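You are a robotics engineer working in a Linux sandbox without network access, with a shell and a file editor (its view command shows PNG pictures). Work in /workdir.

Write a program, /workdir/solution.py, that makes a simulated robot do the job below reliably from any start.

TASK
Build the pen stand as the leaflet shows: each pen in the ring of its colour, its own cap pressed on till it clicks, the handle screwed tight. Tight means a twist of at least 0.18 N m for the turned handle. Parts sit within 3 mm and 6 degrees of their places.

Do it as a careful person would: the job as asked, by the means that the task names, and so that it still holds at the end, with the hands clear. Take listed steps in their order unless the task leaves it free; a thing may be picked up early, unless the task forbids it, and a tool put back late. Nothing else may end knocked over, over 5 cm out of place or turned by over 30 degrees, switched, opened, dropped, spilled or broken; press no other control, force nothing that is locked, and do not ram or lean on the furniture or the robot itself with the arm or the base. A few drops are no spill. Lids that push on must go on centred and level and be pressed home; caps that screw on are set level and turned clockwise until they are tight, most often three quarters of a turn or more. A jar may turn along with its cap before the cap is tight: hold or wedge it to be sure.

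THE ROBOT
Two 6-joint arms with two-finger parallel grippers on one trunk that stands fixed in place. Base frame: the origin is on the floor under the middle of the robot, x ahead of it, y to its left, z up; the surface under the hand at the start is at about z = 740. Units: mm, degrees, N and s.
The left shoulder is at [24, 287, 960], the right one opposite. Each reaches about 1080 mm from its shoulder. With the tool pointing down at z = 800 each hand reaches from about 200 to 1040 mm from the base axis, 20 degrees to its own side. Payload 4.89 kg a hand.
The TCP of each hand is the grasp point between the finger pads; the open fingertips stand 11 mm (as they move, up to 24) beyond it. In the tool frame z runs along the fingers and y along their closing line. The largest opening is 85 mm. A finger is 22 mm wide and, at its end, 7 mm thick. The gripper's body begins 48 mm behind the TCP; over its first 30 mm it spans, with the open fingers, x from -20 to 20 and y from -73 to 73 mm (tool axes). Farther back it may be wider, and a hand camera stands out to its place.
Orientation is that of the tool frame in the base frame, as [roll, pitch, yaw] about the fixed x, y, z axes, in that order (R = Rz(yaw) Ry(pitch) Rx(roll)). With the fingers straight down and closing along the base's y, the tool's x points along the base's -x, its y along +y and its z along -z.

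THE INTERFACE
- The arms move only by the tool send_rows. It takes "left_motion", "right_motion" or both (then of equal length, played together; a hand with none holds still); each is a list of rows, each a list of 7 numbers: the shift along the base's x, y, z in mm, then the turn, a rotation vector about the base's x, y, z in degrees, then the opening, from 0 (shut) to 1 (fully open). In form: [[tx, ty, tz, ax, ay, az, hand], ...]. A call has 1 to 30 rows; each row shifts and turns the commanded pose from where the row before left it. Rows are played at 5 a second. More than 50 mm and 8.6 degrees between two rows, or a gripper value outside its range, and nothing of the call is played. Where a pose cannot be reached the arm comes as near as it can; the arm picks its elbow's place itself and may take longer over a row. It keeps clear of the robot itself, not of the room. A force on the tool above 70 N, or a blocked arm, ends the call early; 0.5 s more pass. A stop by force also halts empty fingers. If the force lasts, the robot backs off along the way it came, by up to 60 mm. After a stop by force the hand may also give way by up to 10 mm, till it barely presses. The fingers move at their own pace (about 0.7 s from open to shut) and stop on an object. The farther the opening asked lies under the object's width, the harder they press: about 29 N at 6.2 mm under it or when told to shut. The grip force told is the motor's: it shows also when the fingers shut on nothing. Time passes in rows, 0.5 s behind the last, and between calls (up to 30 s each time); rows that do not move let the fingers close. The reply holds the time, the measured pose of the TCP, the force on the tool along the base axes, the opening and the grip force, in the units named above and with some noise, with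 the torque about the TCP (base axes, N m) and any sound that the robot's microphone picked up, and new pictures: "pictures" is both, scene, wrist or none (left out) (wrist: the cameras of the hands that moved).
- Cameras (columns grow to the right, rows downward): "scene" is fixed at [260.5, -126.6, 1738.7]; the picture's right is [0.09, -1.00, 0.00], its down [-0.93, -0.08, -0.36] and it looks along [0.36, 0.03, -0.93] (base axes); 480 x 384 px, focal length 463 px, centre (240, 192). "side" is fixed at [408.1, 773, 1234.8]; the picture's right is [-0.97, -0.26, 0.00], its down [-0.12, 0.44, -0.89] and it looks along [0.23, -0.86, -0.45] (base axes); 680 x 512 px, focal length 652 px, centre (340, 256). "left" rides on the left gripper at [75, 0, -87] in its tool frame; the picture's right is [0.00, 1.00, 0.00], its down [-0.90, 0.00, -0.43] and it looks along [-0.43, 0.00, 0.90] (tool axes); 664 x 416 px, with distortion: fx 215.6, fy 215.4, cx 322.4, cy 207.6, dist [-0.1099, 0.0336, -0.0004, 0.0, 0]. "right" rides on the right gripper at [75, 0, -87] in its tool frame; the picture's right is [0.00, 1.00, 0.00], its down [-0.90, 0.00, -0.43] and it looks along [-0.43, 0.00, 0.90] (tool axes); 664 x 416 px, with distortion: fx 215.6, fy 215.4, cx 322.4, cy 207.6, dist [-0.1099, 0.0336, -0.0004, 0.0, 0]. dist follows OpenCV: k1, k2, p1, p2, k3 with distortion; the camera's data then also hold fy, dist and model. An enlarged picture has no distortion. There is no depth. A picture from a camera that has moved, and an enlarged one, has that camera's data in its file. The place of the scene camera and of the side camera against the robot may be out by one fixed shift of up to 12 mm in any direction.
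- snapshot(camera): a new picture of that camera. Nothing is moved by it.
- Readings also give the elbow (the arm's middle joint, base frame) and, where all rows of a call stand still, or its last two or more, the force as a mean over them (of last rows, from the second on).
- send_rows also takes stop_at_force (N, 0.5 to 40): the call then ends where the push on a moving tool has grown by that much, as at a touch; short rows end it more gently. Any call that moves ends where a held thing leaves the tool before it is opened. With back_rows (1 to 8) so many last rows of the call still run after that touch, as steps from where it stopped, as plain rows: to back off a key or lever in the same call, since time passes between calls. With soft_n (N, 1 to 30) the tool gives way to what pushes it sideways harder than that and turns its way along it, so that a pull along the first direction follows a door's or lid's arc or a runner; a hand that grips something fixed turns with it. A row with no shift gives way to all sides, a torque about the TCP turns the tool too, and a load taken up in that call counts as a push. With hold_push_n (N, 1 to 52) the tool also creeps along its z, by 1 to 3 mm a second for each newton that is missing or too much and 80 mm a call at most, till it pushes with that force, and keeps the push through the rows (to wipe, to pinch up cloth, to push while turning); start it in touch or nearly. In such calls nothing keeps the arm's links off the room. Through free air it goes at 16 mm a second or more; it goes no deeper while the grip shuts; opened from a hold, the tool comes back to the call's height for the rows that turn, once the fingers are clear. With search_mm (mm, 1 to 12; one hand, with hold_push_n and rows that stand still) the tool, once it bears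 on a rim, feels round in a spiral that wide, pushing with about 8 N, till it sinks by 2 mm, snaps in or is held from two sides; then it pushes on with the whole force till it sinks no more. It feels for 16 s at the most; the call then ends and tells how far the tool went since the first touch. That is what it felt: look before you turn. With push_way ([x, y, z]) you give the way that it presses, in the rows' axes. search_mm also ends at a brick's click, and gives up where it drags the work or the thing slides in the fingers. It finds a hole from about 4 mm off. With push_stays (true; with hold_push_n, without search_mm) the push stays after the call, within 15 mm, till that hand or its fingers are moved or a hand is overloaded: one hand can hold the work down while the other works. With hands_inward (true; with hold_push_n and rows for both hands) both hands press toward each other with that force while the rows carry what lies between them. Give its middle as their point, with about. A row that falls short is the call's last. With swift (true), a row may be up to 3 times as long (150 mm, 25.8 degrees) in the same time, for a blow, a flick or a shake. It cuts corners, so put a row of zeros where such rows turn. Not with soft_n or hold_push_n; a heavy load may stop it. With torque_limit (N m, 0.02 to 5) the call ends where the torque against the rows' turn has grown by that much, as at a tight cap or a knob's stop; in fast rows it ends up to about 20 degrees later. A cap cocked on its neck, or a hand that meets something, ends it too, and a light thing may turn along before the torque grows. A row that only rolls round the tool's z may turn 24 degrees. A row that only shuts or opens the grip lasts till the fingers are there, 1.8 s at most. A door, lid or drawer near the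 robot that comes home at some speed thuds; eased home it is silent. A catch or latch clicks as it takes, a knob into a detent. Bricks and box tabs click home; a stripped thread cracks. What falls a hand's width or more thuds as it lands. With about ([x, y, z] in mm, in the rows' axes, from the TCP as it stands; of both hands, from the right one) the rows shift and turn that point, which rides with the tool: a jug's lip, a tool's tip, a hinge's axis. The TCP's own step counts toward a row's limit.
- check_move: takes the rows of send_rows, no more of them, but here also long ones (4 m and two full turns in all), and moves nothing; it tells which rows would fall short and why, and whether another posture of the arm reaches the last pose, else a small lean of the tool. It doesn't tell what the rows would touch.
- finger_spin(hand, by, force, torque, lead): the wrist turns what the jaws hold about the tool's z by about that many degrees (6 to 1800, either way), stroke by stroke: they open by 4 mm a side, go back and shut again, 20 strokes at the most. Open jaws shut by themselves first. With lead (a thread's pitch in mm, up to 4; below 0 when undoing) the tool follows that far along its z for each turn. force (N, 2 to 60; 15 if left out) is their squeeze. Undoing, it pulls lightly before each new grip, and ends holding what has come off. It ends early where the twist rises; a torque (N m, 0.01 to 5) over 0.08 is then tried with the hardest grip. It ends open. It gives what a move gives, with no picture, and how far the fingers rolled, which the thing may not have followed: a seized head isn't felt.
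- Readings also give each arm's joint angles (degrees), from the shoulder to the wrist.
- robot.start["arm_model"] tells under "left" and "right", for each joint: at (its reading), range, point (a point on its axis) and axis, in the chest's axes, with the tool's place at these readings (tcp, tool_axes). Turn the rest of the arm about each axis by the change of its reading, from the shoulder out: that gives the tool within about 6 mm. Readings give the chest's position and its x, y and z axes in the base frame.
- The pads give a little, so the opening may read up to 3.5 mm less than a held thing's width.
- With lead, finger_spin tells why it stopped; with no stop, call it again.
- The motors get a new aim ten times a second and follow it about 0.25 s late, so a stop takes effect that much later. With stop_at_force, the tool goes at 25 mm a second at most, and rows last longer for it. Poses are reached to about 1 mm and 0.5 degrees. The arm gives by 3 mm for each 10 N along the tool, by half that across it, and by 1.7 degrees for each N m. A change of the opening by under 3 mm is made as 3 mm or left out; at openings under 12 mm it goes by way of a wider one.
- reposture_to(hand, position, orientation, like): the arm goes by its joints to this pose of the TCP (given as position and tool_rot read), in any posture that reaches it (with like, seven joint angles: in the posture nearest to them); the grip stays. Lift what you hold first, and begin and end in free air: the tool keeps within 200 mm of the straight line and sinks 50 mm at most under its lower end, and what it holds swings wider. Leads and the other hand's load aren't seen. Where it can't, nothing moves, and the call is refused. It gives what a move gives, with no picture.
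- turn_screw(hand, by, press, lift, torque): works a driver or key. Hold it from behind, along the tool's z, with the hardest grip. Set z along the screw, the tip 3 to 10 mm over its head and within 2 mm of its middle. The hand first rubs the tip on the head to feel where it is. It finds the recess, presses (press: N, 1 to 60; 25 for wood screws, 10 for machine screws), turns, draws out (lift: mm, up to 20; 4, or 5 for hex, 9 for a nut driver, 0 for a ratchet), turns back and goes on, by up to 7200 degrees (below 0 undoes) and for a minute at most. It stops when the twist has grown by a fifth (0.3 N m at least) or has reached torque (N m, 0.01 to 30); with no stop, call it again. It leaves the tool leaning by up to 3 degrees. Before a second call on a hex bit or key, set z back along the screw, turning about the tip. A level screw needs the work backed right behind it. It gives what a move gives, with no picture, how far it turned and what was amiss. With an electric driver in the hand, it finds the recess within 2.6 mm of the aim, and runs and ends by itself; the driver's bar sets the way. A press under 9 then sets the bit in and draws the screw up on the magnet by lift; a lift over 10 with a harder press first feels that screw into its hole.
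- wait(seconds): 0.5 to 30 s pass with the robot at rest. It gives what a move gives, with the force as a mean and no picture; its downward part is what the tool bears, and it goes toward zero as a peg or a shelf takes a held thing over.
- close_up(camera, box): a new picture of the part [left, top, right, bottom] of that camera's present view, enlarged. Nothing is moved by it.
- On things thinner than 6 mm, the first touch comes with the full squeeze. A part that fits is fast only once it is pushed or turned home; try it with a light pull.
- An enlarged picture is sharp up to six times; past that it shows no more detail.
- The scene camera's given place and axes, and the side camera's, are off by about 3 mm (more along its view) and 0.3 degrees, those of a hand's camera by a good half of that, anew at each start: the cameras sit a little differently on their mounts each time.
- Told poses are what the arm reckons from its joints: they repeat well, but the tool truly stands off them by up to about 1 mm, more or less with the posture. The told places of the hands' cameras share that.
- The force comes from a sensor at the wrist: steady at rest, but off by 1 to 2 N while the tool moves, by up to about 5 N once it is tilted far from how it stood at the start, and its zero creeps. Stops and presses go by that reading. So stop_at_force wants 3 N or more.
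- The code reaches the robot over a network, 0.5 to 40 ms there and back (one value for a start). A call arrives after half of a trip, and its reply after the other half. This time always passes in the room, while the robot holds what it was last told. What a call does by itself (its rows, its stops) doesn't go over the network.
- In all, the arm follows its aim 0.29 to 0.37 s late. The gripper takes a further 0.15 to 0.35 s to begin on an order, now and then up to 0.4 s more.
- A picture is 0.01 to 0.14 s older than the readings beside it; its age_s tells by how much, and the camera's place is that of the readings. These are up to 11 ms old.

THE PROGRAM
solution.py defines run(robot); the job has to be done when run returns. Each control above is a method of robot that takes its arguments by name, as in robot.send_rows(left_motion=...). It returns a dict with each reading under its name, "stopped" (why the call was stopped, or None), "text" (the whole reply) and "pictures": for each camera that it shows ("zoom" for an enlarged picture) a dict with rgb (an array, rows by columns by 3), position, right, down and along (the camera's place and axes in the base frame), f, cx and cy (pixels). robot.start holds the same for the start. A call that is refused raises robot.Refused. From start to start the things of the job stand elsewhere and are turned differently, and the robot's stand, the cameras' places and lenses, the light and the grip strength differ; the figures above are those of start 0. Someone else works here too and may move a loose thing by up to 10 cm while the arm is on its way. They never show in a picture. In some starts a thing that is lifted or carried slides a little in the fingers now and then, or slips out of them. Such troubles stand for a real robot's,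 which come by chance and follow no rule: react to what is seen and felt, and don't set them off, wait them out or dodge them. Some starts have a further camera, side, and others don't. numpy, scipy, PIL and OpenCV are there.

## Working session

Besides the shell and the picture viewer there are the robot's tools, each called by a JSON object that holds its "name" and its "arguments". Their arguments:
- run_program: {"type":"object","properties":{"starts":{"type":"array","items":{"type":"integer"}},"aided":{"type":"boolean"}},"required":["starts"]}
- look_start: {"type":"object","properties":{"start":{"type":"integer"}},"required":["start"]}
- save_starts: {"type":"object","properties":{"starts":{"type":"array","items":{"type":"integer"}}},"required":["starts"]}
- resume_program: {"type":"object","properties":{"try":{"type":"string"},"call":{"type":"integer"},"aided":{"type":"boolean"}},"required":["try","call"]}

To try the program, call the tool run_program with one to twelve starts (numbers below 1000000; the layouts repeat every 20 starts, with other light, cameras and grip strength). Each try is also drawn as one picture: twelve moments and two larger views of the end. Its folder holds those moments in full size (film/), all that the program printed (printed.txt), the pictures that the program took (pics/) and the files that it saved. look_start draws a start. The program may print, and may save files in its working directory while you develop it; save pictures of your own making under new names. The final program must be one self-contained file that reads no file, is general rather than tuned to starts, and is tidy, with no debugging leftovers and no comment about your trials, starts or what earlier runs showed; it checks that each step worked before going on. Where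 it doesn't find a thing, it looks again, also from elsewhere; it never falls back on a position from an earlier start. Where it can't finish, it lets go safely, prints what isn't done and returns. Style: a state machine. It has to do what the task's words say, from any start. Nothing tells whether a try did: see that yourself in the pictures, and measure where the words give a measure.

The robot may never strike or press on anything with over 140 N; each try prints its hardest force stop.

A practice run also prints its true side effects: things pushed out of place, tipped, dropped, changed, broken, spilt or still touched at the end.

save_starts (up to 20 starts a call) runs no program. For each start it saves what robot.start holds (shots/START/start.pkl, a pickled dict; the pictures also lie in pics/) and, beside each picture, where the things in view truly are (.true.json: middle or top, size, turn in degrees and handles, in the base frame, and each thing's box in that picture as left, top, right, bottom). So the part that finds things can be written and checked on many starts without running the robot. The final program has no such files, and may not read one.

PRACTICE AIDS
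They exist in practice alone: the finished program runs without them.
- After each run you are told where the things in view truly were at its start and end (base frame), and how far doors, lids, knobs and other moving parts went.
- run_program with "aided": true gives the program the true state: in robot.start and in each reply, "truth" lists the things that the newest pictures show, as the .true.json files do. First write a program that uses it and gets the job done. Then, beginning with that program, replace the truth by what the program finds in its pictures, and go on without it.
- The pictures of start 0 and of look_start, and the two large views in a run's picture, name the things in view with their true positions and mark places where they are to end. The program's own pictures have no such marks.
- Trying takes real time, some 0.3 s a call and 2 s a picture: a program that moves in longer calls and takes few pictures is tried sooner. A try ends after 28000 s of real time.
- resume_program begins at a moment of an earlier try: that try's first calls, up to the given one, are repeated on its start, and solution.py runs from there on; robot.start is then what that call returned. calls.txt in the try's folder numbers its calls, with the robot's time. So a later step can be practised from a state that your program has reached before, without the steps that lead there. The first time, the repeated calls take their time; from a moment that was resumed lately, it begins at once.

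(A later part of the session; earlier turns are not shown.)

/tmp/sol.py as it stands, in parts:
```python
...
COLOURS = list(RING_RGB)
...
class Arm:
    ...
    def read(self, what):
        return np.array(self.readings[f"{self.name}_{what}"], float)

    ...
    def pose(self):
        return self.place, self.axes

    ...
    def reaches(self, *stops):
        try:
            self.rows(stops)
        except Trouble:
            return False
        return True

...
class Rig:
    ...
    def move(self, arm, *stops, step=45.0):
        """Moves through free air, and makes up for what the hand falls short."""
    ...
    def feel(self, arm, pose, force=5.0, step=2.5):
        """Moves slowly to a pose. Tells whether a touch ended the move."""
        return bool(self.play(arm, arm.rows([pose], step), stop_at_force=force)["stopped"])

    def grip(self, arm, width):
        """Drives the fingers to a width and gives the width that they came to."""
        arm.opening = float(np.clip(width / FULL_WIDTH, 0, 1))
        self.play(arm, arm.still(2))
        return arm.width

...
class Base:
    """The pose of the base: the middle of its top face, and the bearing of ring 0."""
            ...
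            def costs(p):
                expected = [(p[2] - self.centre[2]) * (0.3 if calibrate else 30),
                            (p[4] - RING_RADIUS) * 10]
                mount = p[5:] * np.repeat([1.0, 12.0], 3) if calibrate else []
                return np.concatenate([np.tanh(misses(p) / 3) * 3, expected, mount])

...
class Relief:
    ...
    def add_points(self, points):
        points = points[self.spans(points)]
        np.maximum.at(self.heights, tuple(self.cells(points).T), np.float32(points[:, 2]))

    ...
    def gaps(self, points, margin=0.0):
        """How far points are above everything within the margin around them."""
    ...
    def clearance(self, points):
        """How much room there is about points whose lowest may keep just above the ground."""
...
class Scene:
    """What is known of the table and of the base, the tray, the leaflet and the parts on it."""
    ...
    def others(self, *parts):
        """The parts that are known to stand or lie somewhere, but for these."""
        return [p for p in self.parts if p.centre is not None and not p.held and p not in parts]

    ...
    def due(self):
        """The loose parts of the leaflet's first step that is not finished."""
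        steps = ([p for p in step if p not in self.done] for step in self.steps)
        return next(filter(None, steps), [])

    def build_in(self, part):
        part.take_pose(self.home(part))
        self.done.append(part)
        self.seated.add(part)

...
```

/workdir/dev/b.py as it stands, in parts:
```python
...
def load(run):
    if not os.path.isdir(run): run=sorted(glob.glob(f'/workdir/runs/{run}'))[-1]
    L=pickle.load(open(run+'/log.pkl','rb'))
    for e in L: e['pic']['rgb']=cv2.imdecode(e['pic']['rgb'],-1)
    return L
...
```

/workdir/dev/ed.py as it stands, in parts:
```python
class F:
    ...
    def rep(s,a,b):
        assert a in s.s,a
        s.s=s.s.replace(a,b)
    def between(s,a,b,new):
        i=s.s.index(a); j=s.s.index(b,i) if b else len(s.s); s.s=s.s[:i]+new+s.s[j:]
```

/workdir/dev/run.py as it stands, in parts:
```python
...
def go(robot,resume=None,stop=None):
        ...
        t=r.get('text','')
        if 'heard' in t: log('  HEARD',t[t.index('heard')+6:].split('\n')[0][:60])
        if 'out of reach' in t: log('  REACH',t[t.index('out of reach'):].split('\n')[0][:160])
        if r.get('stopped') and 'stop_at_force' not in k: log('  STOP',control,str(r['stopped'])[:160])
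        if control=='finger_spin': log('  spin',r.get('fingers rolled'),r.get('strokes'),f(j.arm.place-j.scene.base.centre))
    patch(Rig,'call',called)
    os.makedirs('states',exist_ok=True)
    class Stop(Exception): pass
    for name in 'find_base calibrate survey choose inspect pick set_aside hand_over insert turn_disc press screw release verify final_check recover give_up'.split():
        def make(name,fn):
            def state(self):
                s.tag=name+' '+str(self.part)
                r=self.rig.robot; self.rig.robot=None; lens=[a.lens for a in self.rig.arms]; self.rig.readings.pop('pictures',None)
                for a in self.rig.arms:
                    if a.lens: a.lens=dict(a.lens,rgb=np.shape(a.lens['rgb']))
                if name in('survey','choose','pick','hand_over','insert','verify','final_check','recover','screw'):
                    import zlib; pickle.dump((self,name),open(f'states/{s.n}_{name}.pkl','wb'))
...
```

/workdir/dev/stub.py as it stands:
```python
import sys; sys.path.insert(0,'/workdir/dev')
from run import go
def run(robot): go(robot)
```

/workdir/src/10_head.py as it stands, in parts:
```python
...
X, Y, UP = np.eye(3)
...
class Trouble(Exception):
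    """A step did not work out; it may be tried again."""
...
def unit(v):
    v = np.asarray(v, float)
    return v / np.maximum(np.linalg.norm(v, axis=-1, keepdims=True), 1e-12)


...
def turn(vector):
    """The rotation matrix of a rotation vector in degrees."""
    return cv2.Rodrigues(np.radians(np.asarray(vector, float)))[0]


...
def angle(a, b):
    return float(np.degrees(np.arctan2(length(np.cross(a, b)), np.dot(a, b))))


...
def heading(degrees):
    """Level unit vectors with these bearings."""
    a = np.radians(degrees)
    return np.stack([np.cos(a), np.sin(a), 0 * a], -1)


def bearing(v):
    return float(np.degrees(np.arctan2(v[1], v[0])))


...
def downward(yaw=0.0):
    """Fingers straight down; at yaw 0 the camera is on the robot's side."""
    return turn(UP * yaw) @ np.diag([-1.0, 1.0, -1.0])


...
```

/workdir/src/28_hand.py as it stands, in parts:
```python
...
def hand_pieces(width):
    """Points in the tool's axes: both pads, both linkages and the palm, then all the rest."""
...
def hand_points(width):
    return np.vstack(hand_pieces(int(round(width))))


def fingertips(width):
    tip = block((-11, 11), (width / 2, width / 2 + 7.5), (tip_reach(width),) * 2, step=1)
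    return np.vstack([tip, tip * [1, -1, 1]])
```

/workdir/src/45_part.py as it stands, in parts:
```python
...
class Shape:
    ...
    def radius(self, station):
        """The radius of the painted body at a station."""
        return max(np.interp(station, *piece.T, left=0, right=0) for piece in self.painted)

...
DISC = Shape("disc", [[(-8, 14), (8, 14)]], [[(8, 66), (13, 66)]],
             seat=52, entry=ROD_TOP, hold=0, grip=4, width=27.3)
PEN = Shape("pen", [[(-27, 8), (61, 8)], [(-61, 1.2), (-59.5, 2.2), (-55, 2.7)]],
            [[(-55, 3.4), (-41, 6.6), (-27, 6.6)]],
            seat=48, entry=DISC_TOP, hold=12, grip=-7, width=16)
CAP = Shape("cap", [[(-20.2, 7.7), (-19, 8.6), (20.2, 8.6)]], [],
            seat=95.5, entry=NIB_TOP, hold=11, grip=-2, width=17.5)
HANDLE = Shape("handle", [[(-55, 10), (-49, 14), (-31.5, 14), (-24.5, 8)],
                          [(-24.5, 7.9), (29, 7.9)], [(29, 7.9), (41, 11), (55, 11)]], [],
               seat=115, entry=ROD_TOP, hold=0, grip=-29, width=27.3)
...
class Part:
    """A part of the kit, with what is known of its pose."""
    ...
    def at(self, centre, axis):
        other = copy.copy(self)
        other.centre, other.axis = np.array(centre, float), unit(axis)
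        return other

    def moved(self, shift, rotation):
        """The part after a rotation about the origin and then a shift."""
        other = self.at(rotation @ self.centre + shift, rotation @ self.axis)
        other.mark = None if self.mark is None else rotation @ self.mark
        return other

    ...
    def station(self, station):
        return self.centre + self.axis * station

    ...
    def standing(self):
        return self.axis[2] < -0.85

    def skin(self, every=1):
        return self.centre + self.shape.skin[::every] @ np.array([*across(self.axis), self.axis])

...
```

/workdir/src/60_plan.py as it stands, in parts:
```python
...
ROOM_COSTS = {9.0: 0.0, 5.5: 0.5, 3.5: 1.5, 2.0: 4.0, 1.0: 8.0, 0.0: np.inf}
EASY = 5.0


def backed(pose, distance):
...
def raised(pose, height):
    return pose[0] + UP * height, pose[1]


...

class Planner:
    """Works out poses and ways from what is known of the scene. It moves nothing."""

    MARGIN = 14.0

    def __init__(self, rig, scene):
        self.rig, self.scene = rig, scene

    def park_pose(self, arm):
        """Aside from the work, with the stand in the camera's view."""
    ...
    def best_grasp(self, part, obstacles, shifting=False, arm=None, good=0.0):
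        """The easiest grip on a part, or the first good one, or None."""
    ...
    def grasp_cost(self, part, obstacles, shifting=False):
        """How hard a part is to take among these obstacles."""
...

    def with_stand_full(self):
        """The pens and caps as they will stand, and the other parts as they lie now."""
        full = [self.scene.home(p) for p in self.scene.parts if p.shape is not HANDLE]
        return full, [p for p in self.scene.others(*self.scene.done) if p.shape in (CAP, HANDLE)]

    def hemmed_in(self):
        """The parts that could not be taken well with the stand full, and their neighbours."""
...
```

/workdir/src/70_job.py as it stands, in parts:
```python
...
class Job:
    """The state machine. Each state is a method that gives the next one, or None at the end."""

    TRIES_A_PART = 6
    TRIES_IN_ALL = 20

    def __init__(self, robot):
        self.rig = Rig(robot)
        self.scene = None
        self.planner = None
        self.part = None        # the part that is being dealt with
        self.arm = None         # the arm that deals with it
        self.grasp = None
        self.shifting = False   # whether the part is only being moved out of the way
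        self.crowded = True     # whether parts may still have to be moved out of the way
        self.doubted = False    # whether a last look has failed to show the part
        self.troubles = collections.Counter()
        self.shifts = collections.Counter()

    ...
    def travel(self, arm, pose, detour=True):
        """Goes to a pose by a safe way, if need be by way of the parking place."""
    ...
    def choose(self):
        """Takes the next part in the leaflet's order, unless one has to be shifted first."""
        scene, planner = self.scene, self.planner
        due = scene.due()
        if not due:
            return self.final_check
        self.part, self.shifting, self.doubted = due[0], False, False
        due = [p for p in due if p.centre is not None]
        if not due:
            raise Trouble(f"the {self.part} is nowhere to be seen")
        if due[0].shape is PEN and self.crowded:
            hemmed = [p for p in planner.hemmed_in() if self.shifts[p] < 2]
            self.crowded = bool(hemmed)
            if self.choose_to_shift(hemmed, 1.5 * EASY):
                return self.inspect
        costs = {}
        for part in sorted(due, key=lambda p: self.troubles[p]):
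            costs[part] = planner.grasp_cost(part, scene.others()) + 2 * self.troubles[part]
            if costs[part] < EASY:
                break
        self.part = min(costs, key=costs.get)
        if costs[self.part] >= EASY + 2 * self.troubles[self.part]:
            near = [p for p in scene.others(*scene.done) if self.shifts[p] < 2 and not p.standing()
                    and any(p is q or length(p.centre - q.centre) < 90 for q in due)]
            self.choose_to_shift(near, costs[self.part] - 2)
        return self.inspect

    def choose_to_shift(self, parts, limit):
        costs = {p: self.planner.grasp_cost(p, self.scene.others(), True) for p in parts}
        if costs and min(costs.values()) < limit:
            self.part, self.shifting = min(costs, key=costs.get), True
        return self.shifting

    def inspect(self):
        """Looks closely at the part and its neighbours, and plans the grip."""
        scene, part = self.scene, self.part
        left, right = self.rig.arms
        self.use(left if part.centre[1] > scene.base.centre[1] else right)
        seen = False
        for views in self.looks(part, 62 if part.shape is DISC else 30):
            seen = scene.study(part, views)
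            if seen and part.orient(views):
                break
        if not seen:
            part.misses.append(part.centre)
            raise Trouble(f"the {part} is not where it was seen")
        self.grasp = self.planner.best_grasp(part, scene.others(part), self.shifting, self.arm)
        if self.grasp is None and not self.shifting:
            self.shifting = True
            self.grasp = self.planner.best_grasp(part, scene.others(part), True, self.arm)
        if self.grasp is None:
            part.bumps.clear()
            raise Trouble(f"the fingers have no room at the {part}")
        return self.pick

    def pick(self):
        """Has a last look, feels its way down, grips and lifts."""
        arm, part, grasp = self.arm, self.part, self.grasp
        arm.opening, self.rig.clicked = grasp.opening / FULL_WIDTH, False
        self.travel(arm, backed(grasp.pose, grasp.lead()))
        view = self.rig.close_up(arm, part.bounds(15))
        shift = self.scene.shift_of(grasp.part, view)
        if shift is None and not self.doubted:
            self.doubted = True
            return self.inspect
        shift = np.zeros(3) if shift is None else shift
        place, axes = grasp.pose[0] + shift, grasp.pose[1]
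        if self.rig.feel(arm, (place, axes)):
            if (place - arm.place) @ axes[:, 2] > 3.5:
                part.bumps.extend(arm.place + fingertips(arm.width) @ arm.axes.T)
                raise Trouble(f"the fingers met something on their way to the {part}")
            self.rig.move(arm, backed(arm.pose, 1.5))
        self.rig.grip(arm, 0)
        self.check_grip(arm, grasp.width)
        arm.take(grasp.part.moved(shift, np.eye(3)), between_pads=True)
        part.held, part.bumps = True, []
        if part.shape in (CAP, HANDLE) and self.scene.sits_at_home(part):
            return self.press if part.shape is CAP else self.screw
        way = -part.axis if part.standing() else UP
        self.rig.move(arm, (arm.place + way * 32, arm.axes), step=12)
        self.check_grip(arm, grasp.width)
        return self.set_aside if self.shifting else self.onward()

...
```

```bash
cd /workdir/dev; cat > t20.py <<'E'
from b import *
run=sys.argv[1]
d=sorted(glob.glob(f'/workdir/runs/{run}'))[-1]
fs=sorted(glob.glob(d+'/states/*_choose.pkl'),key=lambda p:int(os.path.basename(p).split('_')[0]))
for f in fs[:16]:
    j=pickle.load(open(f,'rb'))[0]; sc=j.scene; pl=j.planner
    cap=[p for p in sc.parts if str(p)==sys.argv[2]][0]
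    g=pl.best_grasp(cap,sc.others(cap),True)
    print(os.path.basename(f),[str(p) for p in sc.done][-1:],cap.centre-sc.base.centre,cap.axis,None if g is None else ('%.1f'%g.cost,'%.1f'%g.opening,'tilt %.0f'%angle(g.pose[1][:,2],-UP)),'%.1f'%pl.grasp_cost(cap,sc.others(),True))
print(sc.tray-[*sc.base.centre,0])
E
python t20.py 023_start18 'red cap'; grep -n "SHIFT" ../runs/023_start18/dev.txt | head
```

```text
52_choose.pkl [] [-20.85 121.9  -14.84] [ 0.1   0.99 -0.03] ('12.3', '52.4', 'tilt 2') 12.3
84_choose.pkl ['sleeve'] [-20.35 122.11 -14.83] [ 0.1   0.99 -0.03] ('12.3', '52.4', 'tilt 2') 12.3
108_choose.pkl ['disc'] [-20.48 122.6  -14.83] [ 0.1   0.99 -0.03] None inf
123_choose.pkl ['disc'] [-20.48 122.6  -14.83] [ 0.1   0.99 -0.03] None inf
137_choose.pkl ['disc'] [-20.48 122.6  -14.83] [ 0.1   0.99 -0.03] None inf
168_choose.pkl ['red pen'] [-19.35 122.33 -16.4 ] [ 0.12  0.99 -0.  ] ('15.5', '20.2', 'tilt 0') 15.5
193_choose.pkl ['orange pen'] [-19.42 122.32 -16.4 ] [ 0.12  0.99 -0.  ] ('15.5', '20.2', 'tilt 0') 15.5
217_choose.pkl ['yellow pen'] [-19.26 122.17 -16.4 ] [ 0.12  0.99 -0.  ] ('15.5', '20.2', 'tilt 0') 15.5
242_choose.pkl ['green pen'] [-19.47 121.94 -16.4 ] [ 0.12  0.99 -0.  ] ('15.5', '20.2', 'tilt 0') 15.5
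266_choose.pkl ['blue pen'] [-19.94 121.73 -16.4 ] [ 0.11  0.99 -0.  ] None inf
289_choose.pkl ['purple pen'] [-20.75 121.59 -16.4 ] [0.1  0.99 0.  ] None inf
313_choose.pkl ['pink pen'] [-19.97 121.93 -16.4 ] [0.1  0.99 0.  ] None inf
348_choose.pkl ['orange cap'] [-20.52 121.76 -16.39] [0.1  0.99 0.  ] None inf
384_choose.pkl ['yellow cap'] [-20.4  122.14 -16.39] [0.1  0.99 0.  ] ('19.3', '43.4', 'tilt 15') 19.3
423_choose.pkl ['green cap'] [-20.97 121.39 -16.39] [0.1  0.99 0.  ] None inf
460_choose.pkl ['blue cap'] [-20.83 121.76 -16.39] [0.1  0.99 0.  ] None inf
[ 29.62  -0.6  -24.99   0.  ]
28:inspect yellow cap SHIFT #108 t162 r166
30:pick yellow cap SHIFT #113 t182 r175
32:set_aside yellow cap SHIFT #118 t191 r179
34:inspect handle SHIFT #123 t200 r203
36:pick handle SHIFT #127 t215 r214
38:set_aside handle SHIFT #132 t227 r221
161:pick purple cap SHIFT #465 t821 r719
163:set_aside purple cap SHIFT #470 t832 r725
195:recover red cap SHIFT #553 t982 r847
196:survey  SHIFT #556 t992 r851
```

View /workdir/runs/024_start118/film.png

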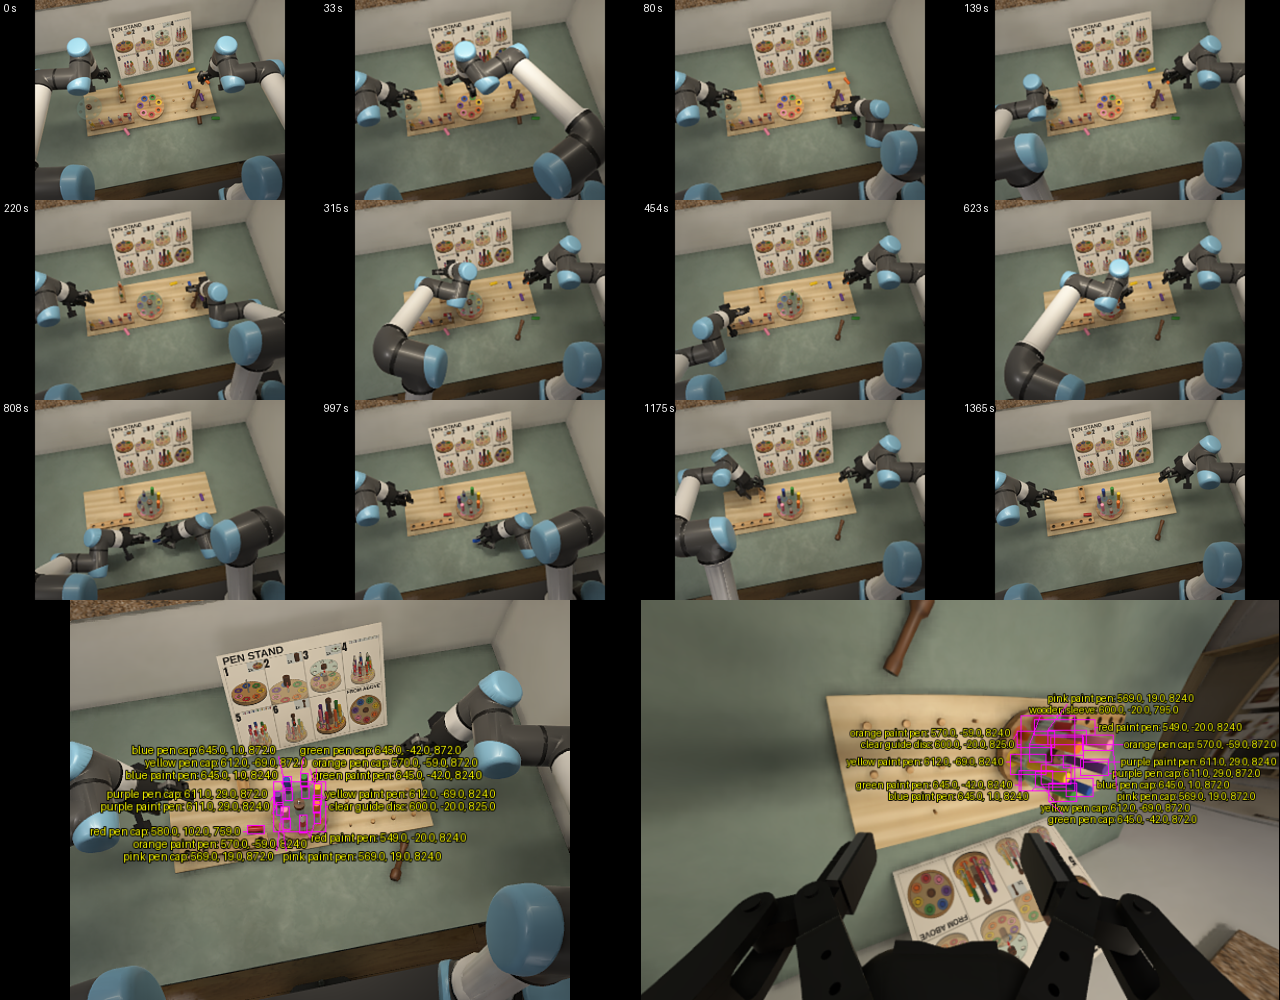

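```bash
cd /workdir/runs; for d in 02[1-3]_start*; do grep -A3 -E "^  shift .* cost ([5-9]|[1-9][0-9])\.[0-9]" $d/dev.txt | grep -E "shift|TROUBLE|feel" | sed "s/^/$d /" ; done | cut -c1-150 | head -70; cat ../dev/ed.py
```

```text
021_start3   shift [0.3,-0.2,0.0] cost 6.8 open 22.2 tilt 0
021_start3   feel False [0.1,-0.0,1.8] F [-1.2,-0.5,5.3]
021_start8   shift [-2.0,0.1,-0.0] cost 7.0 open 35.6 tilt 0
021_start8   TROUBLE the fingers span 17.7 mm, not the sleeve
021_start8   shift [0.3,1.2,0.0] cost 5.7 open 22.2 tilt 0
022_start10   shift [-1.3,0.7,0.0] cost 8.3 open 48.4 tilt 0
022_start10   feel True [0.1,-0.2,5.0] F [0.9,0.4,0.7]
022_start10   shift [0.2,-0.1,0.0] cost 8.2 open 22.2 tilt 0
022_start10   feel True [0.2,-0.2,1.5] F [-0.1,-1.0,0.0]
022_start12   shift None cost 14.7 open 27.4 tilt 25
022_start12   shift None cost 14.7 open 27.4 tilt 25
022_start14   shift [-0.6,-0.4,0.0] cost 6.0 open 52.4 tilt 15
022_start14   feel True [0.6,0.5,5.0] F [-0.9,-0.4,0.7]
022_start18   shift [1.4,-0.3,0.0] cost 16.8 open 45.4 tilt 15
022_start18   feel True [-0.4,0.4,5.0] F [-1.2,-0.8,1.4]
023_start14   shift [-1.2,-0.4,0.0] cost 5.0 open 52.4 tilt 15
023_start14   feel True [0.5,-0.3,5.2] F [0.0,-0.3,0.6]
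023_start18   shift [0.2,0.1,0.0] cost 7.0 open 27.8 tilt 11
023_start18   feel True [-0.3,-0.3,4.2] F [0.8,1.0,-1.3]
023_start18   shift [0.9,-0.7,0.0] cost 16.8 open 45.4 tilt 15
023_start18   feel True [0.5,0.2,5.0] F [-0.9,-0.5,1.4]
023_start19   shift [0.9,-1.0,0.0] cost 9.7 open 29.2 tilt 0
class F:
    def __init__(s,n):
        import glob; s.p=glob.glob(f'/workdir/src/{n}*.py')[0]; s.s=open(s.p).read()
    def __enter__(s): return s
    def __exit__(s,e,*a):
        if e is None: open(s.p,'w').write(s.s)
    def rep(s,a,b):
        assert a in s.s,a
        s.s=s.s.replace(a,b)
    def between(s,a,b,new):
        i=s.s.index(a); j=s.s.index(b,i) if b else len(s.s); s.s=s.s[:i]+new+s.s[j:]
```

```bash
cd /workdir/dev; cat > e1.py <<'E'
from ed import F
with F(60) as f:
    f.rep('''EASY = 5.0
''','''EASY = 5.0
HARD = 10.0
''')
    f.rep('''class Planner:
''','''def pushes(part, way):
    """Poses of the shut hand just behind a lying part that is to be pushed, with their costs."""
    leans = [(0, np.eye(3))] + [(tilt / 12, turn(side * tilt)) for tilt in (14, 28)
                                for side in heading(bearing(way) + np.arange(0, 360, 45))]
    behind = np.max((part.centre - part.skin(7)) @ way) + 4
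    for (cost, lean), yaw in itertools.product(leans, (0, 90, 180, 270)):
        axes = lean @ downward(bearing(way) + yaw)
        pads = np.vstack(hand_pieces(0)[:2]) @ axes.T
        tips = pads[pads[:, 2] < pads[:, 2].min() + part.shape.radius(0) + 5]
        middle = np.append(tips.mean(0)[:2], tips[:, 2].min() + 4)
        place = part.centre - middle - way * (behind + np.max((tips - middle) @ way))
        yield cost + 0.3 * (1 + axes[0, 0]), (place, axes)


class Planner:
''')
    f.rep('''    def with_stand_full(self):
''','''    def best_push(self, part, obstacles, arm=None):
        """Poses between which the shut hand pushes a lying part to an easier place, or None."""
        relief = self.scene.relief(part.centre, 330, 1.0, obstacles)
        spine = part.station(np.linspace(part.shape.top + 6, part.shape.foot - 6, 9)[:, None])
        hand, options = hand_points(0), []
        for side, skew in itertools.product((0, 180, 90, 270), (0, 20, -20)):
            way = heading(bearing(part.axis) + side + skew)
            for distance in (30, 50, 75):
                steps = way * np.linspace(0, distance, 16)[:, None, None]
                there = part.moved(way * distance, np.eye(3))
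                if relief.gaps(spine + steps[1:], 5.0).min() < part.shape.radius(0) - 4:
                    break
                if self.grasp_cost(there, obstacles, True) < EASY:
                    extra = distance / 40 + abs(skew) / 20 + side % 180 / 30
                    for cost, (place, axes) in pushes(part, way):
                        points = np.vstack(place + hand @ axes.T + steps[::3])
                        options.append((cost + extra + ROOM_COSTS[relief.clearance(points)],
                                        (place, axes), (place + way * (distance + 4), axes)))
                    break
        return next(((start, end) for cost, start, end in sorted(options, key=lambda o: o[0])
                     if cost < 1.5 * HARD
                     and (arm is None or arm.reaches(raised(start, 100), start, end))), None)

    def with_stand_full(self):
''')
E
python e1.py; cat > t21.py <<'E'
# random single caps with the stand full: how often no good grip, and no push
from b import *
import time
rng=np.random.default_rng(int(sys.argv[1])); shape={'cap':CAP,'handle':HANDLE}[sys.argv[3]]
B=np.array([600,0,775.4]); sc=Scene(Base(B,0)); sc.ring_names=COLOURS; sc.tray=np.array([B[0]+30,B[1],B[2]-25,0]); sc.leaflet=np.array([B[0]+190,B[1],B[2]-36,0])
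pl=Planner(None,sc); full,_=pl.with_stand_full(); rel=sc.relief(B,420,1.0,[])
n=0; res=[]
while n<int(sys.argv[2]):
    c=B+[rng.uniform(-150,175),rng.uniform(-330,330),0]; ax=heading(rng.uniform(0,360))
    g=c[2]-rel.gaps(c); 
    if g>B[2]-24: continue
    r=max(p[:,1].max() for p in shape.pieces)
    p=Part(shape,'red' if shape is CAP else 'brown').at([c[0],c[1],g+r],ax)
    if rel.gaps(p.skin(3)).min()<-.3: continue
    n+=1
    cost=pl.grasp_cost(p,full,True)
    if cost>=HARD:
        t=time.time(); pu=pl.best_push(p,full)
        print(p.centre-B,'%.0f'%bearing(ax),'%.1f'%cost,None if pu is None else (pu[1][0]-pu[0][0],'tilt %.0f'%angle(pu[0][1][:,2],-UP)),'%.1fs'%(time.time()-t),flush=True)
    res.append(cost)
res=np.array(res); print('easy',np.mean(res<EASY),'<hard',np.mean(res<HARD),'finite',np.mean(np.isfinite(res)))
E
(timeout 550 python t21.py 1 500 cap > /tmp/a.txt &  timeout 550 python t21.py 2 300 handle > /tmp/b.txt; wait); cat /tmp/a.txt /tmp/b.txt
```

```text
[170.92 -62.05 -27.4 ] 108 inf None 20.4s
[168.47  76.06 -27.4 ] 76 inf None 18.4s
[171.92 -19.22 -27.4 ] -64 inf None 11.9s
[171.4  133.97 -27.4 ] -74 inf None 20.1s
easy 0.962 <hard 0.992 finite 0.992
[-81.79 -39.27 -11.  ] 109 inf (array([-25.5 ,  74.77,   0.  ]), 'tilt 28') 11.4s
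[ 31.8 141.  -11. ] 69 14.9 None 1.1s
[ 29.62  87.39 -11.  ] 175 18.8 None 5.7s
[-89.24 -33.88 -11.  ] -52 11.6 (array([ 10.46, -32.35,   0.  ]), 'tilt 14') 9.5s
[ 169.84 -191.2   -22.  ] 92 inf (array([  2.8 , -78.95,   0.  ]), 'tilt 14') 11.5s
[-35.73 -85.9  -11.  ] -25 16.3 (array([ 71.33, -33.95,   0.  ]), 'tilt 14') 12.9s
[ 88.1  -31.09 -11.  ] 63 14.0 (array([15.51, 30.26,  0.  ]), 'tilt 14') 8.4s
[ 48.2  -81.44 -11.  ] -172 12.7 (array([33.7 ,  4.47,  0.  ]), 'tilt 28') 8.8s
[ 79.89 -45.91 -11.  ] -109 17.0 (array([-11.3 , -32.07,   0.  ]), 'tilt 28') 9.8s
[ 57.12 162.75 -11.  ] -164 inf (array([-32.73,  -9.21,   0.  ]), 'tilt 0') 3.1s
[ 61.52 104.51 -11.  ] -2 inf (array([-33.99,   0.93,   0.  ]), 'tilt 0') 7.6s
[  95.97 -184.93  -11.  ] -19 11.3 (array([ 32.18, -10.98,   0.  ]), 'tilt 0') 2.3s
[-21.15 213.03 -11.  ] 89 inf None 12.0s
easy 0.9366666666666666 <hard 0.9566666666666667 finite 0.9833333333333333
```

```bash
cd /workdir/dev; cat > t22.py <<'E'
from b import *
seen={}
for d in sorted(glob.glob('/workdir/runs/02[1-3]_start*')):
    S=int(d.split('start')[-1]); fs=sorted(glob.glob(d+'/states/*_choose.pkl'),key=lambda p:int(os.path.basename(p).split('_')[0]))
    if not fs: continue
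    try: j=pickle.load(open(fs[0],'rb'))[0]
    except Exception as e: print(S,e); continue
    sc=j.scene; B=np.array([*sc.base.centre,0])
    seen[S]=(np.round(B[:2]),np.round(sc.tray-B)[[0,1,3]],None if sc.leaflet is None else np.round(sc.leaflet-B)[[0,1,3]],[tuple(int(v) for v in np.round(p.centre-B[:3])[:2]) for p in sc.parts if p.shape is not PEN and p.centre is not None and (p.centre[0]-B[0]>140 or p.centre[1]-B[1]>0 and p.shape is not DISC)])
for S in sorted(seen): print(S,*seen[S])
E
python t22.py
```

```text
1 [650.  30.] [30. -1.  0.] [220.   4.   1.] [(101, 27)]
3 [550.  80.] [30.  0.  0.] [218. -11.   1.] [(149, -262), (178, -238), (110, 65)]
4 [551.  80.] [30.  0.  0.] [210. -35.   2.] [(109, 9), (213, -282)]
5 [650.  80.] [30.  0.  0.] [220. -16.   0.] [(39, 173), (168, -261)]
6 [550. -70.] [31.  0.  0.] [171. -12.  -1.] [(158, 314)]
7 [601.  80.] [31.  0.  0.] [166.  46.   0.] [(112, 49), (-11, 116)]
8 [600. -20.] [31. -1.  0.] [206.  38.   6.] [(102, 73)]
9 [600.  30.] [30. -1. -0.] [209. 110.   6.] [(103, 10)]
10 [650.  81.] [30. -1.  0.] [215. -19.  -2.] [(151, -240), (79, 169)]
11 [651.  80.] [29. -1. -0.] [210. -70.   1.] []
12 [551.  80.] [31.  0.  0.] [191.  76.   0.] [(157, -257)]
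13 [550.  81.] [30. -1.  0.] [198. -66.   0.] [(148, -249)]
14 [700.  79.] [30.  0.  0.] [214. 121.  -1.] [(15, 100), (108, 8), (216, -229), (-132, 153), (151, -299)]
15 [650.  78.] [31.  1.  0.] [202. -19.   0.] [(149, 329), (25, 147), (-3, 207)]
16 [601.  29.] [31.  0. -0.] [215. -22.  -1.] [(151, 316)]
17 [600.  31.] [30. -1.  0.] [202. -28.   4.] []
18 [601. -20.] [30. -1.  0.] [202. -81.   3.] [(-21, 122), (178, -269), (-110, 139)]
19 [550.  31.] [30.  0.  0.] [191.  32.  -0.] []
```

```bash
cd /workdir/dev; cat > t23.py <<'E'
from b import *
B=np.array([600,0,775.4]); sc=Scene(Base(B,0)); sc.ring_names=COLOURS; sc.tray=np.array([B[0]+30,B[1],B[2]-25,0]); sc.leaflet=np.array([B[0]+190,B[1],B[2]-36,0])
pl=Planner(None,sc); full,_=pl.with_stand_full()
for shape,c,b in((HANDLE,[-21.15,213.03,-11],89),(HANDLE,[31.8,141,-11],69),(CAP,[-20,122,-16.4],84)):
  part=Part(shape,'red' if shape is CAP else 'brown').at(B+c,heading(float(b)))
  relief=sc.relief(part.centre,330,1.0,full)
  spine = part.station(np.linspace(part.shape.top + 6, part.shape.foot - 6, 9)[:, None])
  for side,skew in itertools.product((0,180,90,270),(0,20,-20)):
    way=heading(bearing(part.axis)+side+skew); o=[]
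    for distance in(30,50,75):
        steps = way * np.linspace(0, distance, 16)[:, None, None]
        g=relief.gaps(spine + steps[1:], 5.0).min()
        if g<part.shape.radius(0)-4: o.append('blocked'); break
        o.append('%.1f'%pl.grasp_cost(part.moved(way*distance,np.eye(3)),full,True))
        o.append('(%.1f)'%min(cost+ROOM_COSTS[relief.clearance(np.vstack(p+hand_points(0)@a.T+steps[::3]))] for cost,(p,a) in pushes(part,way)))
    print(side,skew,*o)
E
python t23.py
```

```text
0 0 inf (0.8) inf (0.8) 19.8 (0.8)
0 20 blocked
0 -20 1.6 (inf) 0.3 (inf) 0.3 (inf)
180 0 inf (0.5) inf (0.8) inf (0.8)
180 20 1.6 (inf) 0.8 (inf) 0.3 (inf)
180 -20 blocked
90 0 blocked
90 20 blocked
90 -20 blocked
270 0 0.3 (inf) 0.3 (inf) 0.3 (inf)
270 20 0.3 (inf) 0.3 (inf) 0.3 (inf)
270 -20 0.3 (inf) 0.3 (inf) blocked
0 0 2.9 (inf) 0.2 (inf) 0.2 (inf)
0 20 2.5 (inf) 0.2 (inf) 0.2 (inf)
0 -20 blocked
180 0 blocked
180 20 blocked
180 -20 blocked
90 0 0.4 (inf) blocked
90 20 0.4 (inf) blocked
90 -20 1.7 (inf) 0.7 (inf) blocked
270 0 blocked
270 20 blocked
270 -20 blocked
0 0 2.0 (3.8) 2.0 (3.8) 1.5 (3.8)
0 20 7.3 (3.9) blocked
0 -20 0.8 (inf) 0.3 (inf) 0.3 (inf)
180 0 inf (0.3) blocked
180 20 4.5 (inf) blocked
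180 -20 blocked
90 0 blocked
90 20 blocked
90 -20 blocked
270 0 0.3 (inf) 4.3 (inf) blocked
270 20 0.3 (inf) 2.0 (inf) blocked
270 -20 0.3 (inf) 2.6 (inf) 2.6 (inf)
```

```bash
cd /workdir/dev; cat > e1.py <<'E'
from ed import F
with F(60) as f:
    f.between('def pushes(part, way):','class Planner:','''Push = collections.namedtuple("Push", "cost start shift")


def pushes(part, way, distance):
    """Ways to push a lying part along with the shut fingers."""
    leans = [(0, np.eye(3))] + [(tilt / 12, turn(side * tilt)) for tilt in (14, 28)
                                for side in heading(bearing(way) + np.arange(0, 360, 45))]
    behind = np.max((part.centre - part.skin(7)) @ way) + 4
    for (cost, lean), yaw in itertools.product(leans, (0, 90, 180, 270)):
        axes = lean @ downward(bearing(way) + yaw)
        pads = np.vstack(hand_pieces(0)[:2]) @ axes.T
        tips = pads[pads[:, 2] < pads[:, 2].min() + part.shape.radius(0) + 5]
        middle = np.append(tips.mean(0)[:2], tips[:, 2].min() + 4)
        place = part.centre - middle - way * (behind + np.max((tips - middle) @ way))
        cost += 3 + distance / 50 + 3 * (abs(way @ part.axis) < 0.5) + 0.3 * (1 + axes[0, 0])
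        yield Push(cost, (place, axes), way * (distance + 4))


''')
    f.between('    def best_push(self','    def with_stand_full(self):','''    def best_push(self, part, arm=None):
        """The easiest push that takes a lying part to where it can be gripped, or None."""
        obstacles, options = self.scene.others(part), []
        relief = self.scene.relief(part.centre, 400, 1.0, obstacles)
        spine = part.station(np.linspace(part.shape.top + 6, part.shape.foot - 6, 9)[:, None])
        lying = part.shape is not DISC and abs(part.axis[2]) < 0.5
        for way in heading(bearing(part.axis) + np.arange(0, 360, 90)) if lying else ():
            for distance in (25, 45, 70, 100, 135):
                steps = way * np.linspace(0, distance, 21)[:, None, None]
                if relief.gaps(spine + steps[1:], 5.0).min() < part.shape.radius(0) - 4:
                    break
                after = self.grasp_cost(part.moved(way * distance, np.eye(3)), obstacles, True)
                for push in pushes(part, way, distance) if after < HARD else ():
                    points = push.start[0] + hand_points(0) @ push.start[1].T
                    room = relief.clearance(np.vstack(points + steps[::4]))
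                    options.append(push._replace(cost=push.cost + after / 2 + ROOM_COSTS[room]))
                if after < EASY / 2:
                    break
        for push in sorted(options, key=lambda option: option.cost):
            end = push.start[0] + push.shift, push.start[1]
            if push.cost < np.inf and (arm is None or arm.reaches(raised(push.start, 100), end)):
                return push
        return None

    def shift_cost(self, part):
        """How hard a part is to move out of its place, by a grip or else by a push."""
        cost = self.grasp_cost(part, self.scene.others(), True)
        push = self.best_push(part) if cost >= HARD else None
        return min(cost, push.cost) if push else cost

''')
with F(70) as f:
    f.rep('''        self.grasp = None
        self.shifting''','''        self.grasp = None
        self.push = None
        self.shifting''')
    f.rep('''        if due[0].shape is PEN and self.crowded:
            hemmed = [p for p in planner.hemmed_in() if self.shifts[p] < 2]
''','''        if self.crowded and due[0].shape not in (CAP, HANDLE):
            hemmed = [p for p in planner.hemmed_in() if self.shifts[p] < self.SHIFTS_A_PART]
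''')
    f.rep('''            near = [p for p in scene.others(*scene.done) if self.shifts[p] < 2 and not p.standing()
''','''            near = [p for p in scene.others(*scene.done)
                    if self.shifts[p] < self.SHIFTS_A_PART and not p.standing()
''')
    f.rep('''    TRIES_IN_ALL = 20
''','''    TRIES_IN_ALL = 20
    SHIFTS_A_PART = 3
''')
    f.rep('''{p: self.planner.grasp_cost(p, self.scene.others(), True) for p in parts}''','''{part: self.planner.shift_cost(part) for part in parts}''')
    f.between('''        self.grasp = self.planner.best_grasp(part, scene.others(part), self.shifting''','    def pick(self):','''        return self.plan

    def plan(self):
        """Takes the easiest of a grip to fit the part, a grip to shift it, and a push."""
        part, planner, others = self.part, self.planner, self.scene.others(self.part)
        least, state = np.inf, None
        for shifting in (self.shifting, True)[self.shifting:]:
            grasp = planner.best_grasp(part, others, shifting, self.arm) if least >= HARD else None
            if grasp and grasp.cost < least - 2:
                self.grasp, self.shifting, least, state = grasp, shifting, grasp.cost, self.pick
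        if least >= HARD and self.shifts[part] < 2 * self.SHIFTS_A_PART:
            self.push = planner.best_push(part, self.arm)
            if self.push and self.push.cost < least:
                state = self.nudge
        if state is None:
            part.bumps.clear()
            raise Trouble(f"the fingers have no room at the {part}")
        return state

    def nudge(self):
        """Pushes the part along with the shut fingers."""
        arm, part, (place, axes) = self.arm, self.part, self.push.start
        arm.opening = 0.0
        self.shifts[part] += 1
        self.travel(arm, (place + UP * 30, axes))
        if self.rig.feel(arm, (place, axes)) and arm.place[2] > place[2] + 3:
            part.bumps.extend(arm.place + fingertips(0) @ arm.axes.T)
            raise Trouble(f"the fingers met something behind the {part}")
        self.rig.feel(arm, (arm.place + self.push.shift + UP, axes))
        way = unit(self.push.shift)
        part.centre, part.bumps = part.centre + way * max((arm.place - place) @ way - 4, 0), []
        self.rig.move(arm, (arm.place - way * 3, axes), (arm.place - way * 3 + UP * 35, axes))
        return self.choose

''')
    f.rep('''"""Looks closely at the part and its neighbours, and plans the grip."""''','''"""Looks closely at the part and its neighbours."""''')
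with F(60) as f:
    f.rep('''        relief = self.scene.relief(part.centre, 400, 1.0, obstacles)
''','''        relief = self.scene.relief(part.centre, 400, 1.0, obstacles)
        relief.add_points(np.reshape(part.bumps, (-1, 3)))
''')
E
python e1.py; sed -i 's/inspect pick set_aside/inspect plan nudge pick set_aside/; s/if name not in(.choose.,.release.)/if name not in("choose","release","plan")/' run.py; python - <<'E'
s=open('t21.py').read()
s=s.replace("pu=pl.best_push(p,full)","pu=pl.best_push(p)").replace("(pu[1][0]-pu[0][0],'tilt %.0f'%angle(pu[0][1][:,2],-UP))","('%.1f'%pu.cost,pu.shift,'tilt %.0f'%angle(pu.start[1][:,2],-UP))").replace("n=0;","[sc.build_in(q) for q in sc.parts[:-1]]; n=0;")
open('t21.py','w').write(s)
E
python chk.py; (timeout 550 python t21.py 1 500 cap > /tmp/a.txt &  timeout 550 python t21.py 2 300 handle > /tmp/b.txt; wait); cat /tmp/a.txt /tmp/b.txt
```

```text
undefined set()
unused set()
unknown attrs set()
long [] lines 2381
[170.92 -62.05 -27.4 ] 108 inf None 2.9s
[168.47  76.06 -27.4 ] 76 inf None 6.5s
[171.92 -19.22 -27.4 ] -64 inf None 0.1s
[171.4  133.97 -27.4 ] -74 inf None 2.2s
easy 0.962 <hard 0.992 finite 0.992
[-81.79 -39.27 -11.  ] 109 inf ('9.0', array([-23.88,  70.04,   0.  ]), 'tilt 28') 7.1s
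[ 31.8 141.  -11. ] 69 14.9 None 1.5s
[ 29.62  87.39 -11.  ] 175 18.8 None 1.1s
[-89.24 -33.88 -11.  ] -52 11.6 ('7.5', array([-30.11,  38.66,   0.  ]), 'tilt 14') 4.6s
[ 169.84 -191.2   -22.  ] 92 inf ('8.8', array([  2.62, -73.95,   0.  ]), 'tilt 14') 8.9s
[-35.73 -85.9  -11.  ] -25 16.3 ('6.9', array([ 93.91, -44.69,  -0.  ]), 'tilt 14') 8.9s
[ 88.1  -31.09 -11.  ] 63 14.0 ('7.0', array([33.75, 65.85,  0.  ]), 'tilt 14') 5.7s
[ 48.2  -81.44 -11.  ] -172 12.7 ('11.0', array([48.57,  6.44,  0.  ]), 'tilt 28') 4.2s
[ 79.89 -45.91 -11.  ] -109 17.0 ('7.8', array([-24.59, -69.8 ,  -0.  ]), 'tilt 28') 4.4s
[ 57.12 162.75 -11.  ] -164 inf ('4.6', array([-27.92,  -7.85,  -0.  ]), 'tilt 0') 3.5s
[ 61.52 104.51 -11.  ] -2 inf ('5.7', array([-28.99,   0.79,   0.  ]), 'tilt 0') 5.8s
[  95.97 -184.93  -11.  ] -19 11.3 ('3.5', array([-27.45,   9.36,   0.  ]), 'tilt 0') 0.9s
[-21.15 213.03 -11.  ] 89 inf ('6.7', array([  3.21, 138.96,   0.  ]), 'tilt 0') 9.6s
easy 0.9366666666666666 <hard 0.9566666666666667 finite 0.9833333333333333
```

```bash
cd /workdir; cp dev/stub.py solution.py; cat dev/odd.py
```

```text
import sys,glob,re,json
for d in sorted(sum((glob.glob('/workdir/runs/'+g) for g in sys.argv[1:]),[])):
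    print('==',d.split('/')[-1]); head=''; shown=None; feels=[]
    def out(t):
        global shown
        print((head.split(' r')[0].rsplit(' t',1)[0] if 0 else ' '.join(head.split()[:-2])) if shown is not head else '   ..','|',t[:170]); shown=head
    big=lambda t,k,lim:any(max(map(abs,json.loads(m)))>lim for m in re.findall(k+r' (\[[^\]]*\])',t))
    lines=open(d+'/dev.txt').read().split('\n')
    for i,t in enumerate(lines):
        if not t: continue
        if t[0]!=' ':
            head=t
            if 'Traceback' in t: print('\n'.join(lines[i:])); break
            continue
        t=t.strip(); w=t.split()
        if w[0]=='feel':
            z=json.loads(w[2])[2]
            if w[1]=='False': continue
            feels.append(z-10 if head.startswith('insert') else z)
            if not lines[i+1].startswith('  feel'):
                if len(feels)>1 or head.startswith('insert') and not -1<feels[0]<4 or head.startswith(('pick','hand')): out('feel '+' '.join('%.1f'%f for f in feels))
                feels=[]
        elif w[0]=='study':
            if w[1]=='False' or big(t,'err',2.5): out(t)
        elif w[0]=='shift':
            if w[1]=='None' or big(t,'shift',2) or float(w[3])>5: out(t)
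        elif w[0]=='load':
            if w[1]=='False' or float(w[2][1:])<.55 or big(t,' d',3) or big(t,'after err',2.6) or int(w[5][:-3])>4: out(t)
        elif w[0]=='HEARD':
            if not(w[1]=='snap' and head.startswith('press')): out(t)
        elif w[0]=='mark':
            if abs(float(w[1]))>1.2 or float(w[3])<4: out(t)
        elif w[0]=='update':
            if t!='update missing |': out(t)
        elif w[0]=='in_place':
            if w[1]=='False' or head.startswith('survey'): out(t)
        elif t=='base not tracked' or w[0]=='spin' or 'rose to the torque' in t or w[0]=='STOP' and 'TROUBLE' in lines[i+1]: pass
        else: out(t)
```

{"name": "run_program", "arguments": {"starts": [118,110], "aided": true}}

```text
start 118: the program ran to its end; ended at 1152 s after 606 calls; force stops 0; side effects: none; picture: runs/025_start118/film.png
truly, at the start (base frame, mm): wooden sleeve middle [482.0, -260.0, 751.0], turned 85.0 degrees; clear guide disc middle [658.0, 295.0, 761.0], turned -60.0 degrees; red paint pen middle [545.0, 139.0, 812.0], turned -90.0 degrees; orange paint pen middle [725.0, 115.0, 812.0], turned -90.0 degrees; yellow paint pen middle [545.0, 280.0, 812.0], turned -90.0 degrees; green paint pen middle [670.0, 115.0, 812.0], turned -90.0 degrees; blue paint pen middle [545.0, 186.0, 812.0], turned -90.0 degrees; purple paint pen middle [545.0, 92.0, 812.0], turned -90.0 degrees; pink paint pen middle [545.0, 233.0, 812.0], turned -90.0 degrees; red pen cap middle [580.0, 102.0, 759.0], turned -6.0 degrees; orange pen cap middle [691.0, -352.0, 759.0], turned -66.0 degrees; yellow pen cap middle [779.0, -289.0, 748.0], turned -173.0 degrees; green pen cap middle [478.0, -346.0, 748.0], turned 168.0 degrees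; blue pen cap middle [684.0, -255.0, 759.0], turned -90.0 degrees; purple pen cap middle [602.0, -301.0, 759.0], turned -85.0 degrees; pink pen cap middle [492.0, 120.0, 755.0], turned 112.0 degrees
truly, at the end (base frame, mm): wooden sleeve middle [600.0, -20.0, 795.0], turned 109.0 degrees; clear guide disc middle [600.0, -21.0, 825.0], turned -37.0 degrees; red paint pen middle [550.0, -22.0, 824.0], turned -28.0 degrees; orange paint pen middle [570.0, -60.0, 824.0], turned -118.0 degrees; yellow paint pen middle [613.0, -69.0, 824.0], turned -28.0 degrees; green paint pen middle [645.0, -40.0, 824.0], turned -78.0 degrees; blue paint pen middle [644.0, 3.0, 824.0], turned -88.0 degrees; purple paint pen middle [609.0, 29.0, 824.0], turned -98.0 degrees; pink paint pen middle [567.0, 17.0, 824.0], turned -58.0 degrees; red pen cap middle [550.0, -22.0, 872.0], turned 1.0 degrees; orange pen cap middle [570.0, -60.0, 872.0], turned -178.0 degrees; yellow pen cap middle [613.0, -69.0, 872.0], turned 37.0 degrees; green pen cap middle [645.0, -40.0, 872.0], turned -34.0 degrees; blue pen cap middle [644.0, 3.0, 872.0], turned -178.0 degrees; purple pen cap middle [609.0, 29.0, 872.0], turned -177.0 degrees; pink pen cap middle [567.0, 17.0, 872.0], turned -19.0 degrees
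the sleeve is in its place
the disc is in its place
the red pen is in its place
the orange pen is in its place
the yellow pen is in its place
the green pen is in its place
the blue pen is in its place
the purple pen is in its place
the pink pen is in its place
the red cap is in its place
the orange cap is in its place
the yellow cap is in its place
the green cap is in its place
the blue cap is in its place
the purple cap is in its place
the pink cap is in its place
the handle is in its place
the pen stand is built

start 110: the program ran to its end; ended at 1173 s after 597 calls; force stops 0; side effects: none; picture: runs/025_start110/film.png
truly, at the start (base frame, mm): wooden sleeve middle [740.0, -241.0, 771.0], turned 52.0 degrees; clear guide disc middle [749.0, 393.0, 761.0], turned -30.0 degrees; red paint pen middle [595.0, 239.0, 812.0], turned -90.0 degrees; orange paint pen middle [775.0, 215.0, 812.0], turned -90.0 degrees; yellow paint pen middle [595.0, 380.0, 812.0], turned -90.0 degrees; green paint pen middle [720.0, 215.0, 812.0], turned -90.0 degrees; blue paint pen middle [595.0, 286.0, 812.0], turned -90.0 degrees; purple paint pen middle [595.0, 192.0, 812.0], turned -90.0 degrees; pink paint pen middle [595.0, 333.0, 812.0], turned -90.0 degrees; red pen cap middle [608.0, -178.0, 759.0], turned 85.0 degrees; orange pen cap middle [710.0, -142.0, 759.0], turned -102.0 degrees; yellow pen cap middle [530.0, -199.0, 748.0], turned 11.0 degrees; green pen cap middle [537.0, -299.0, 748.0], turned -126.0 degrees; blue pen cap middle [800.0, -159.0, 759.0], turned -129.0 degrees; purple pen cap middle [621.0, -42.0, 759.0], turned 72.0 degrees; pink pen cap middle [728.0, 249.0, 759.0], turned -109.0 degrees
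truly, at the end (base frame, mm): wooden sleeve middle [650.0, 80.0, 795.0], turned 34.0 degrees; clear guide disc middle [650.0, 80.0, 825.0], turned -41.0 degrees; red paint pen middle [601.0, 82.0, 824.0], turned -32.0 degrees; orange paint pen middle [617.0, 43.0, 824.0], turned -123.0 degrees; yellow paint pen middle [659.0, 30.0, 824.0], turned -32.0 degrees; green paint pen middle [695.0, 56.0, 824.0], turned -83.0 degrees; blue paint pen middle [697.0, 99.0, 824.0], turned -92.0 degrees; purple paint pen middle [663.0, 128.0, 824.0], turned -103.0 degrees; pink paint pen middle [621.0, 120.0, 824.0], turned -63.0 degrees; red pen cap middle [601.0, 82.0, 872.0], turned 176.0 degrees; orange pen cap middle [617.0, 43.0, 872.0], turned 177.0 degrees; yellow pen cap middle [659.0, 30.0, 872.0], turned 33.0 degrees; green pen cap middle [695.0, 56.0, 872.0], turned 70.0 degrees; blue pen cap middle [697.0, 99.0, 872.0], turned 175.0 degrees; purple pen cap middle [663.0, 128.0, 872.0], turned 164.0 degrees; pink pen cap middle [621.0, 120.0, 872.0], turned -2.0 degrees
the sleeve is in its place
the disc is in its place
the red pen is in its place
the orange pen is in its place
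the yellow pen is in its place
the green pen is in its place
the blue pen is in its place
the purple pen is in its place
the pink pen is in its place
the red cap is in its place
the orange cap is in its place
the yellow cap is in its place
the green cap is in its place
the blue cap is in its place
the purple cap is in its place
the pink cap is in its place
the handle is in its place
the pen stand is built
```

```bash
cd /workdir; python dev/odd.py '025*'; grep -E -A4 "SHIFT|nudge" runs/025_start118/dev.txt | cut -c1-140 | head -60
```

```text
== 025_start110
insert orange pen #157 | load True q0.62 d [-1.5,0.1,-2.5] 1deg before err [-0.6,-0.2,0.6] 1deg after err [0.9,-0.0,3.1] 2deg
pick yellow cap #364 | shift [0.4,-0.3,0.0] cost 5.7 open 22.2 tilt 0
inspect green cap #394 | study False 2 err [-44.0,83.1,1.6] 178deg  hollow [11.5,-9.0]
   .. | study False 3 err [-44.0,83.1,1.6] 178deg  hollow [11.5,-9.0]
pick pink cap SHIFT #511 | shift [-0.4,0.7,0.0] cost 12.3 open 48.4 tilt 0
hand_over handle #566 | load True q0.68 d [0.1,0.3,4.1] 4deg before  after
insert handle #576 | feel 5.1
== 025_start118
pick red cap SHIFT #58 | shift [-0.0,-0.1,0.0] cost 13.3 open 52.4 tilt 0
pick yellow cap #368 | shift [-0.0,-1.3,0.0] cost 6.6 open 22.2 tilt 0
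pick green cap #405 | feel 1.3
pick blue cap #442 | shift None cost 0.5 open 29.2 tilt 0
inspect pink cap #528 | study False 2 err [-0.1,-0.3,0.9] 177deg  hollow [-9.0,-9.0]
pick handle #569 | shift [-0.0,0.0,0.0] cost 7.0 open 27.8 tilt 11
inspect red cap SHIFT #52 t69 r60
  study True 2 err [0.4,0.5,1.1] 0deg  hollow [12.4,-9.0]
pick red cap SHIFT #58 t97 r91
  shift [-0.0,-0.1,0.0] cost 13.3 open 52.4 tilt 0
set_aside red cap SHIFT #64 t125 r99
  feel True [-0.2,0.4,4.9] F [-0.5,0.0,1.9]
inspect sleeve #69 t135 r112
  study True 2 err [-0.4,-0.4,1.3] 1deg 
pick sleeve #75 t149 r118
--
pick purple cap SHIFT #483 t844 r679
  shift [0.1,-0.0,0.0] cost 2.1 open 29.2 tilt 1
set_aside purple cap SHIFT #489 t856 r685
  feel True [-0.1,0.4,4.9] F [0.0,-0.1,1.4]
inspect purple cap #494 t864 r690
  study True 2 err [0.8,-1.0,1.1] 0deg  hollow [-9.0,-0.8]
pick purple cap #498 t869 r693
```

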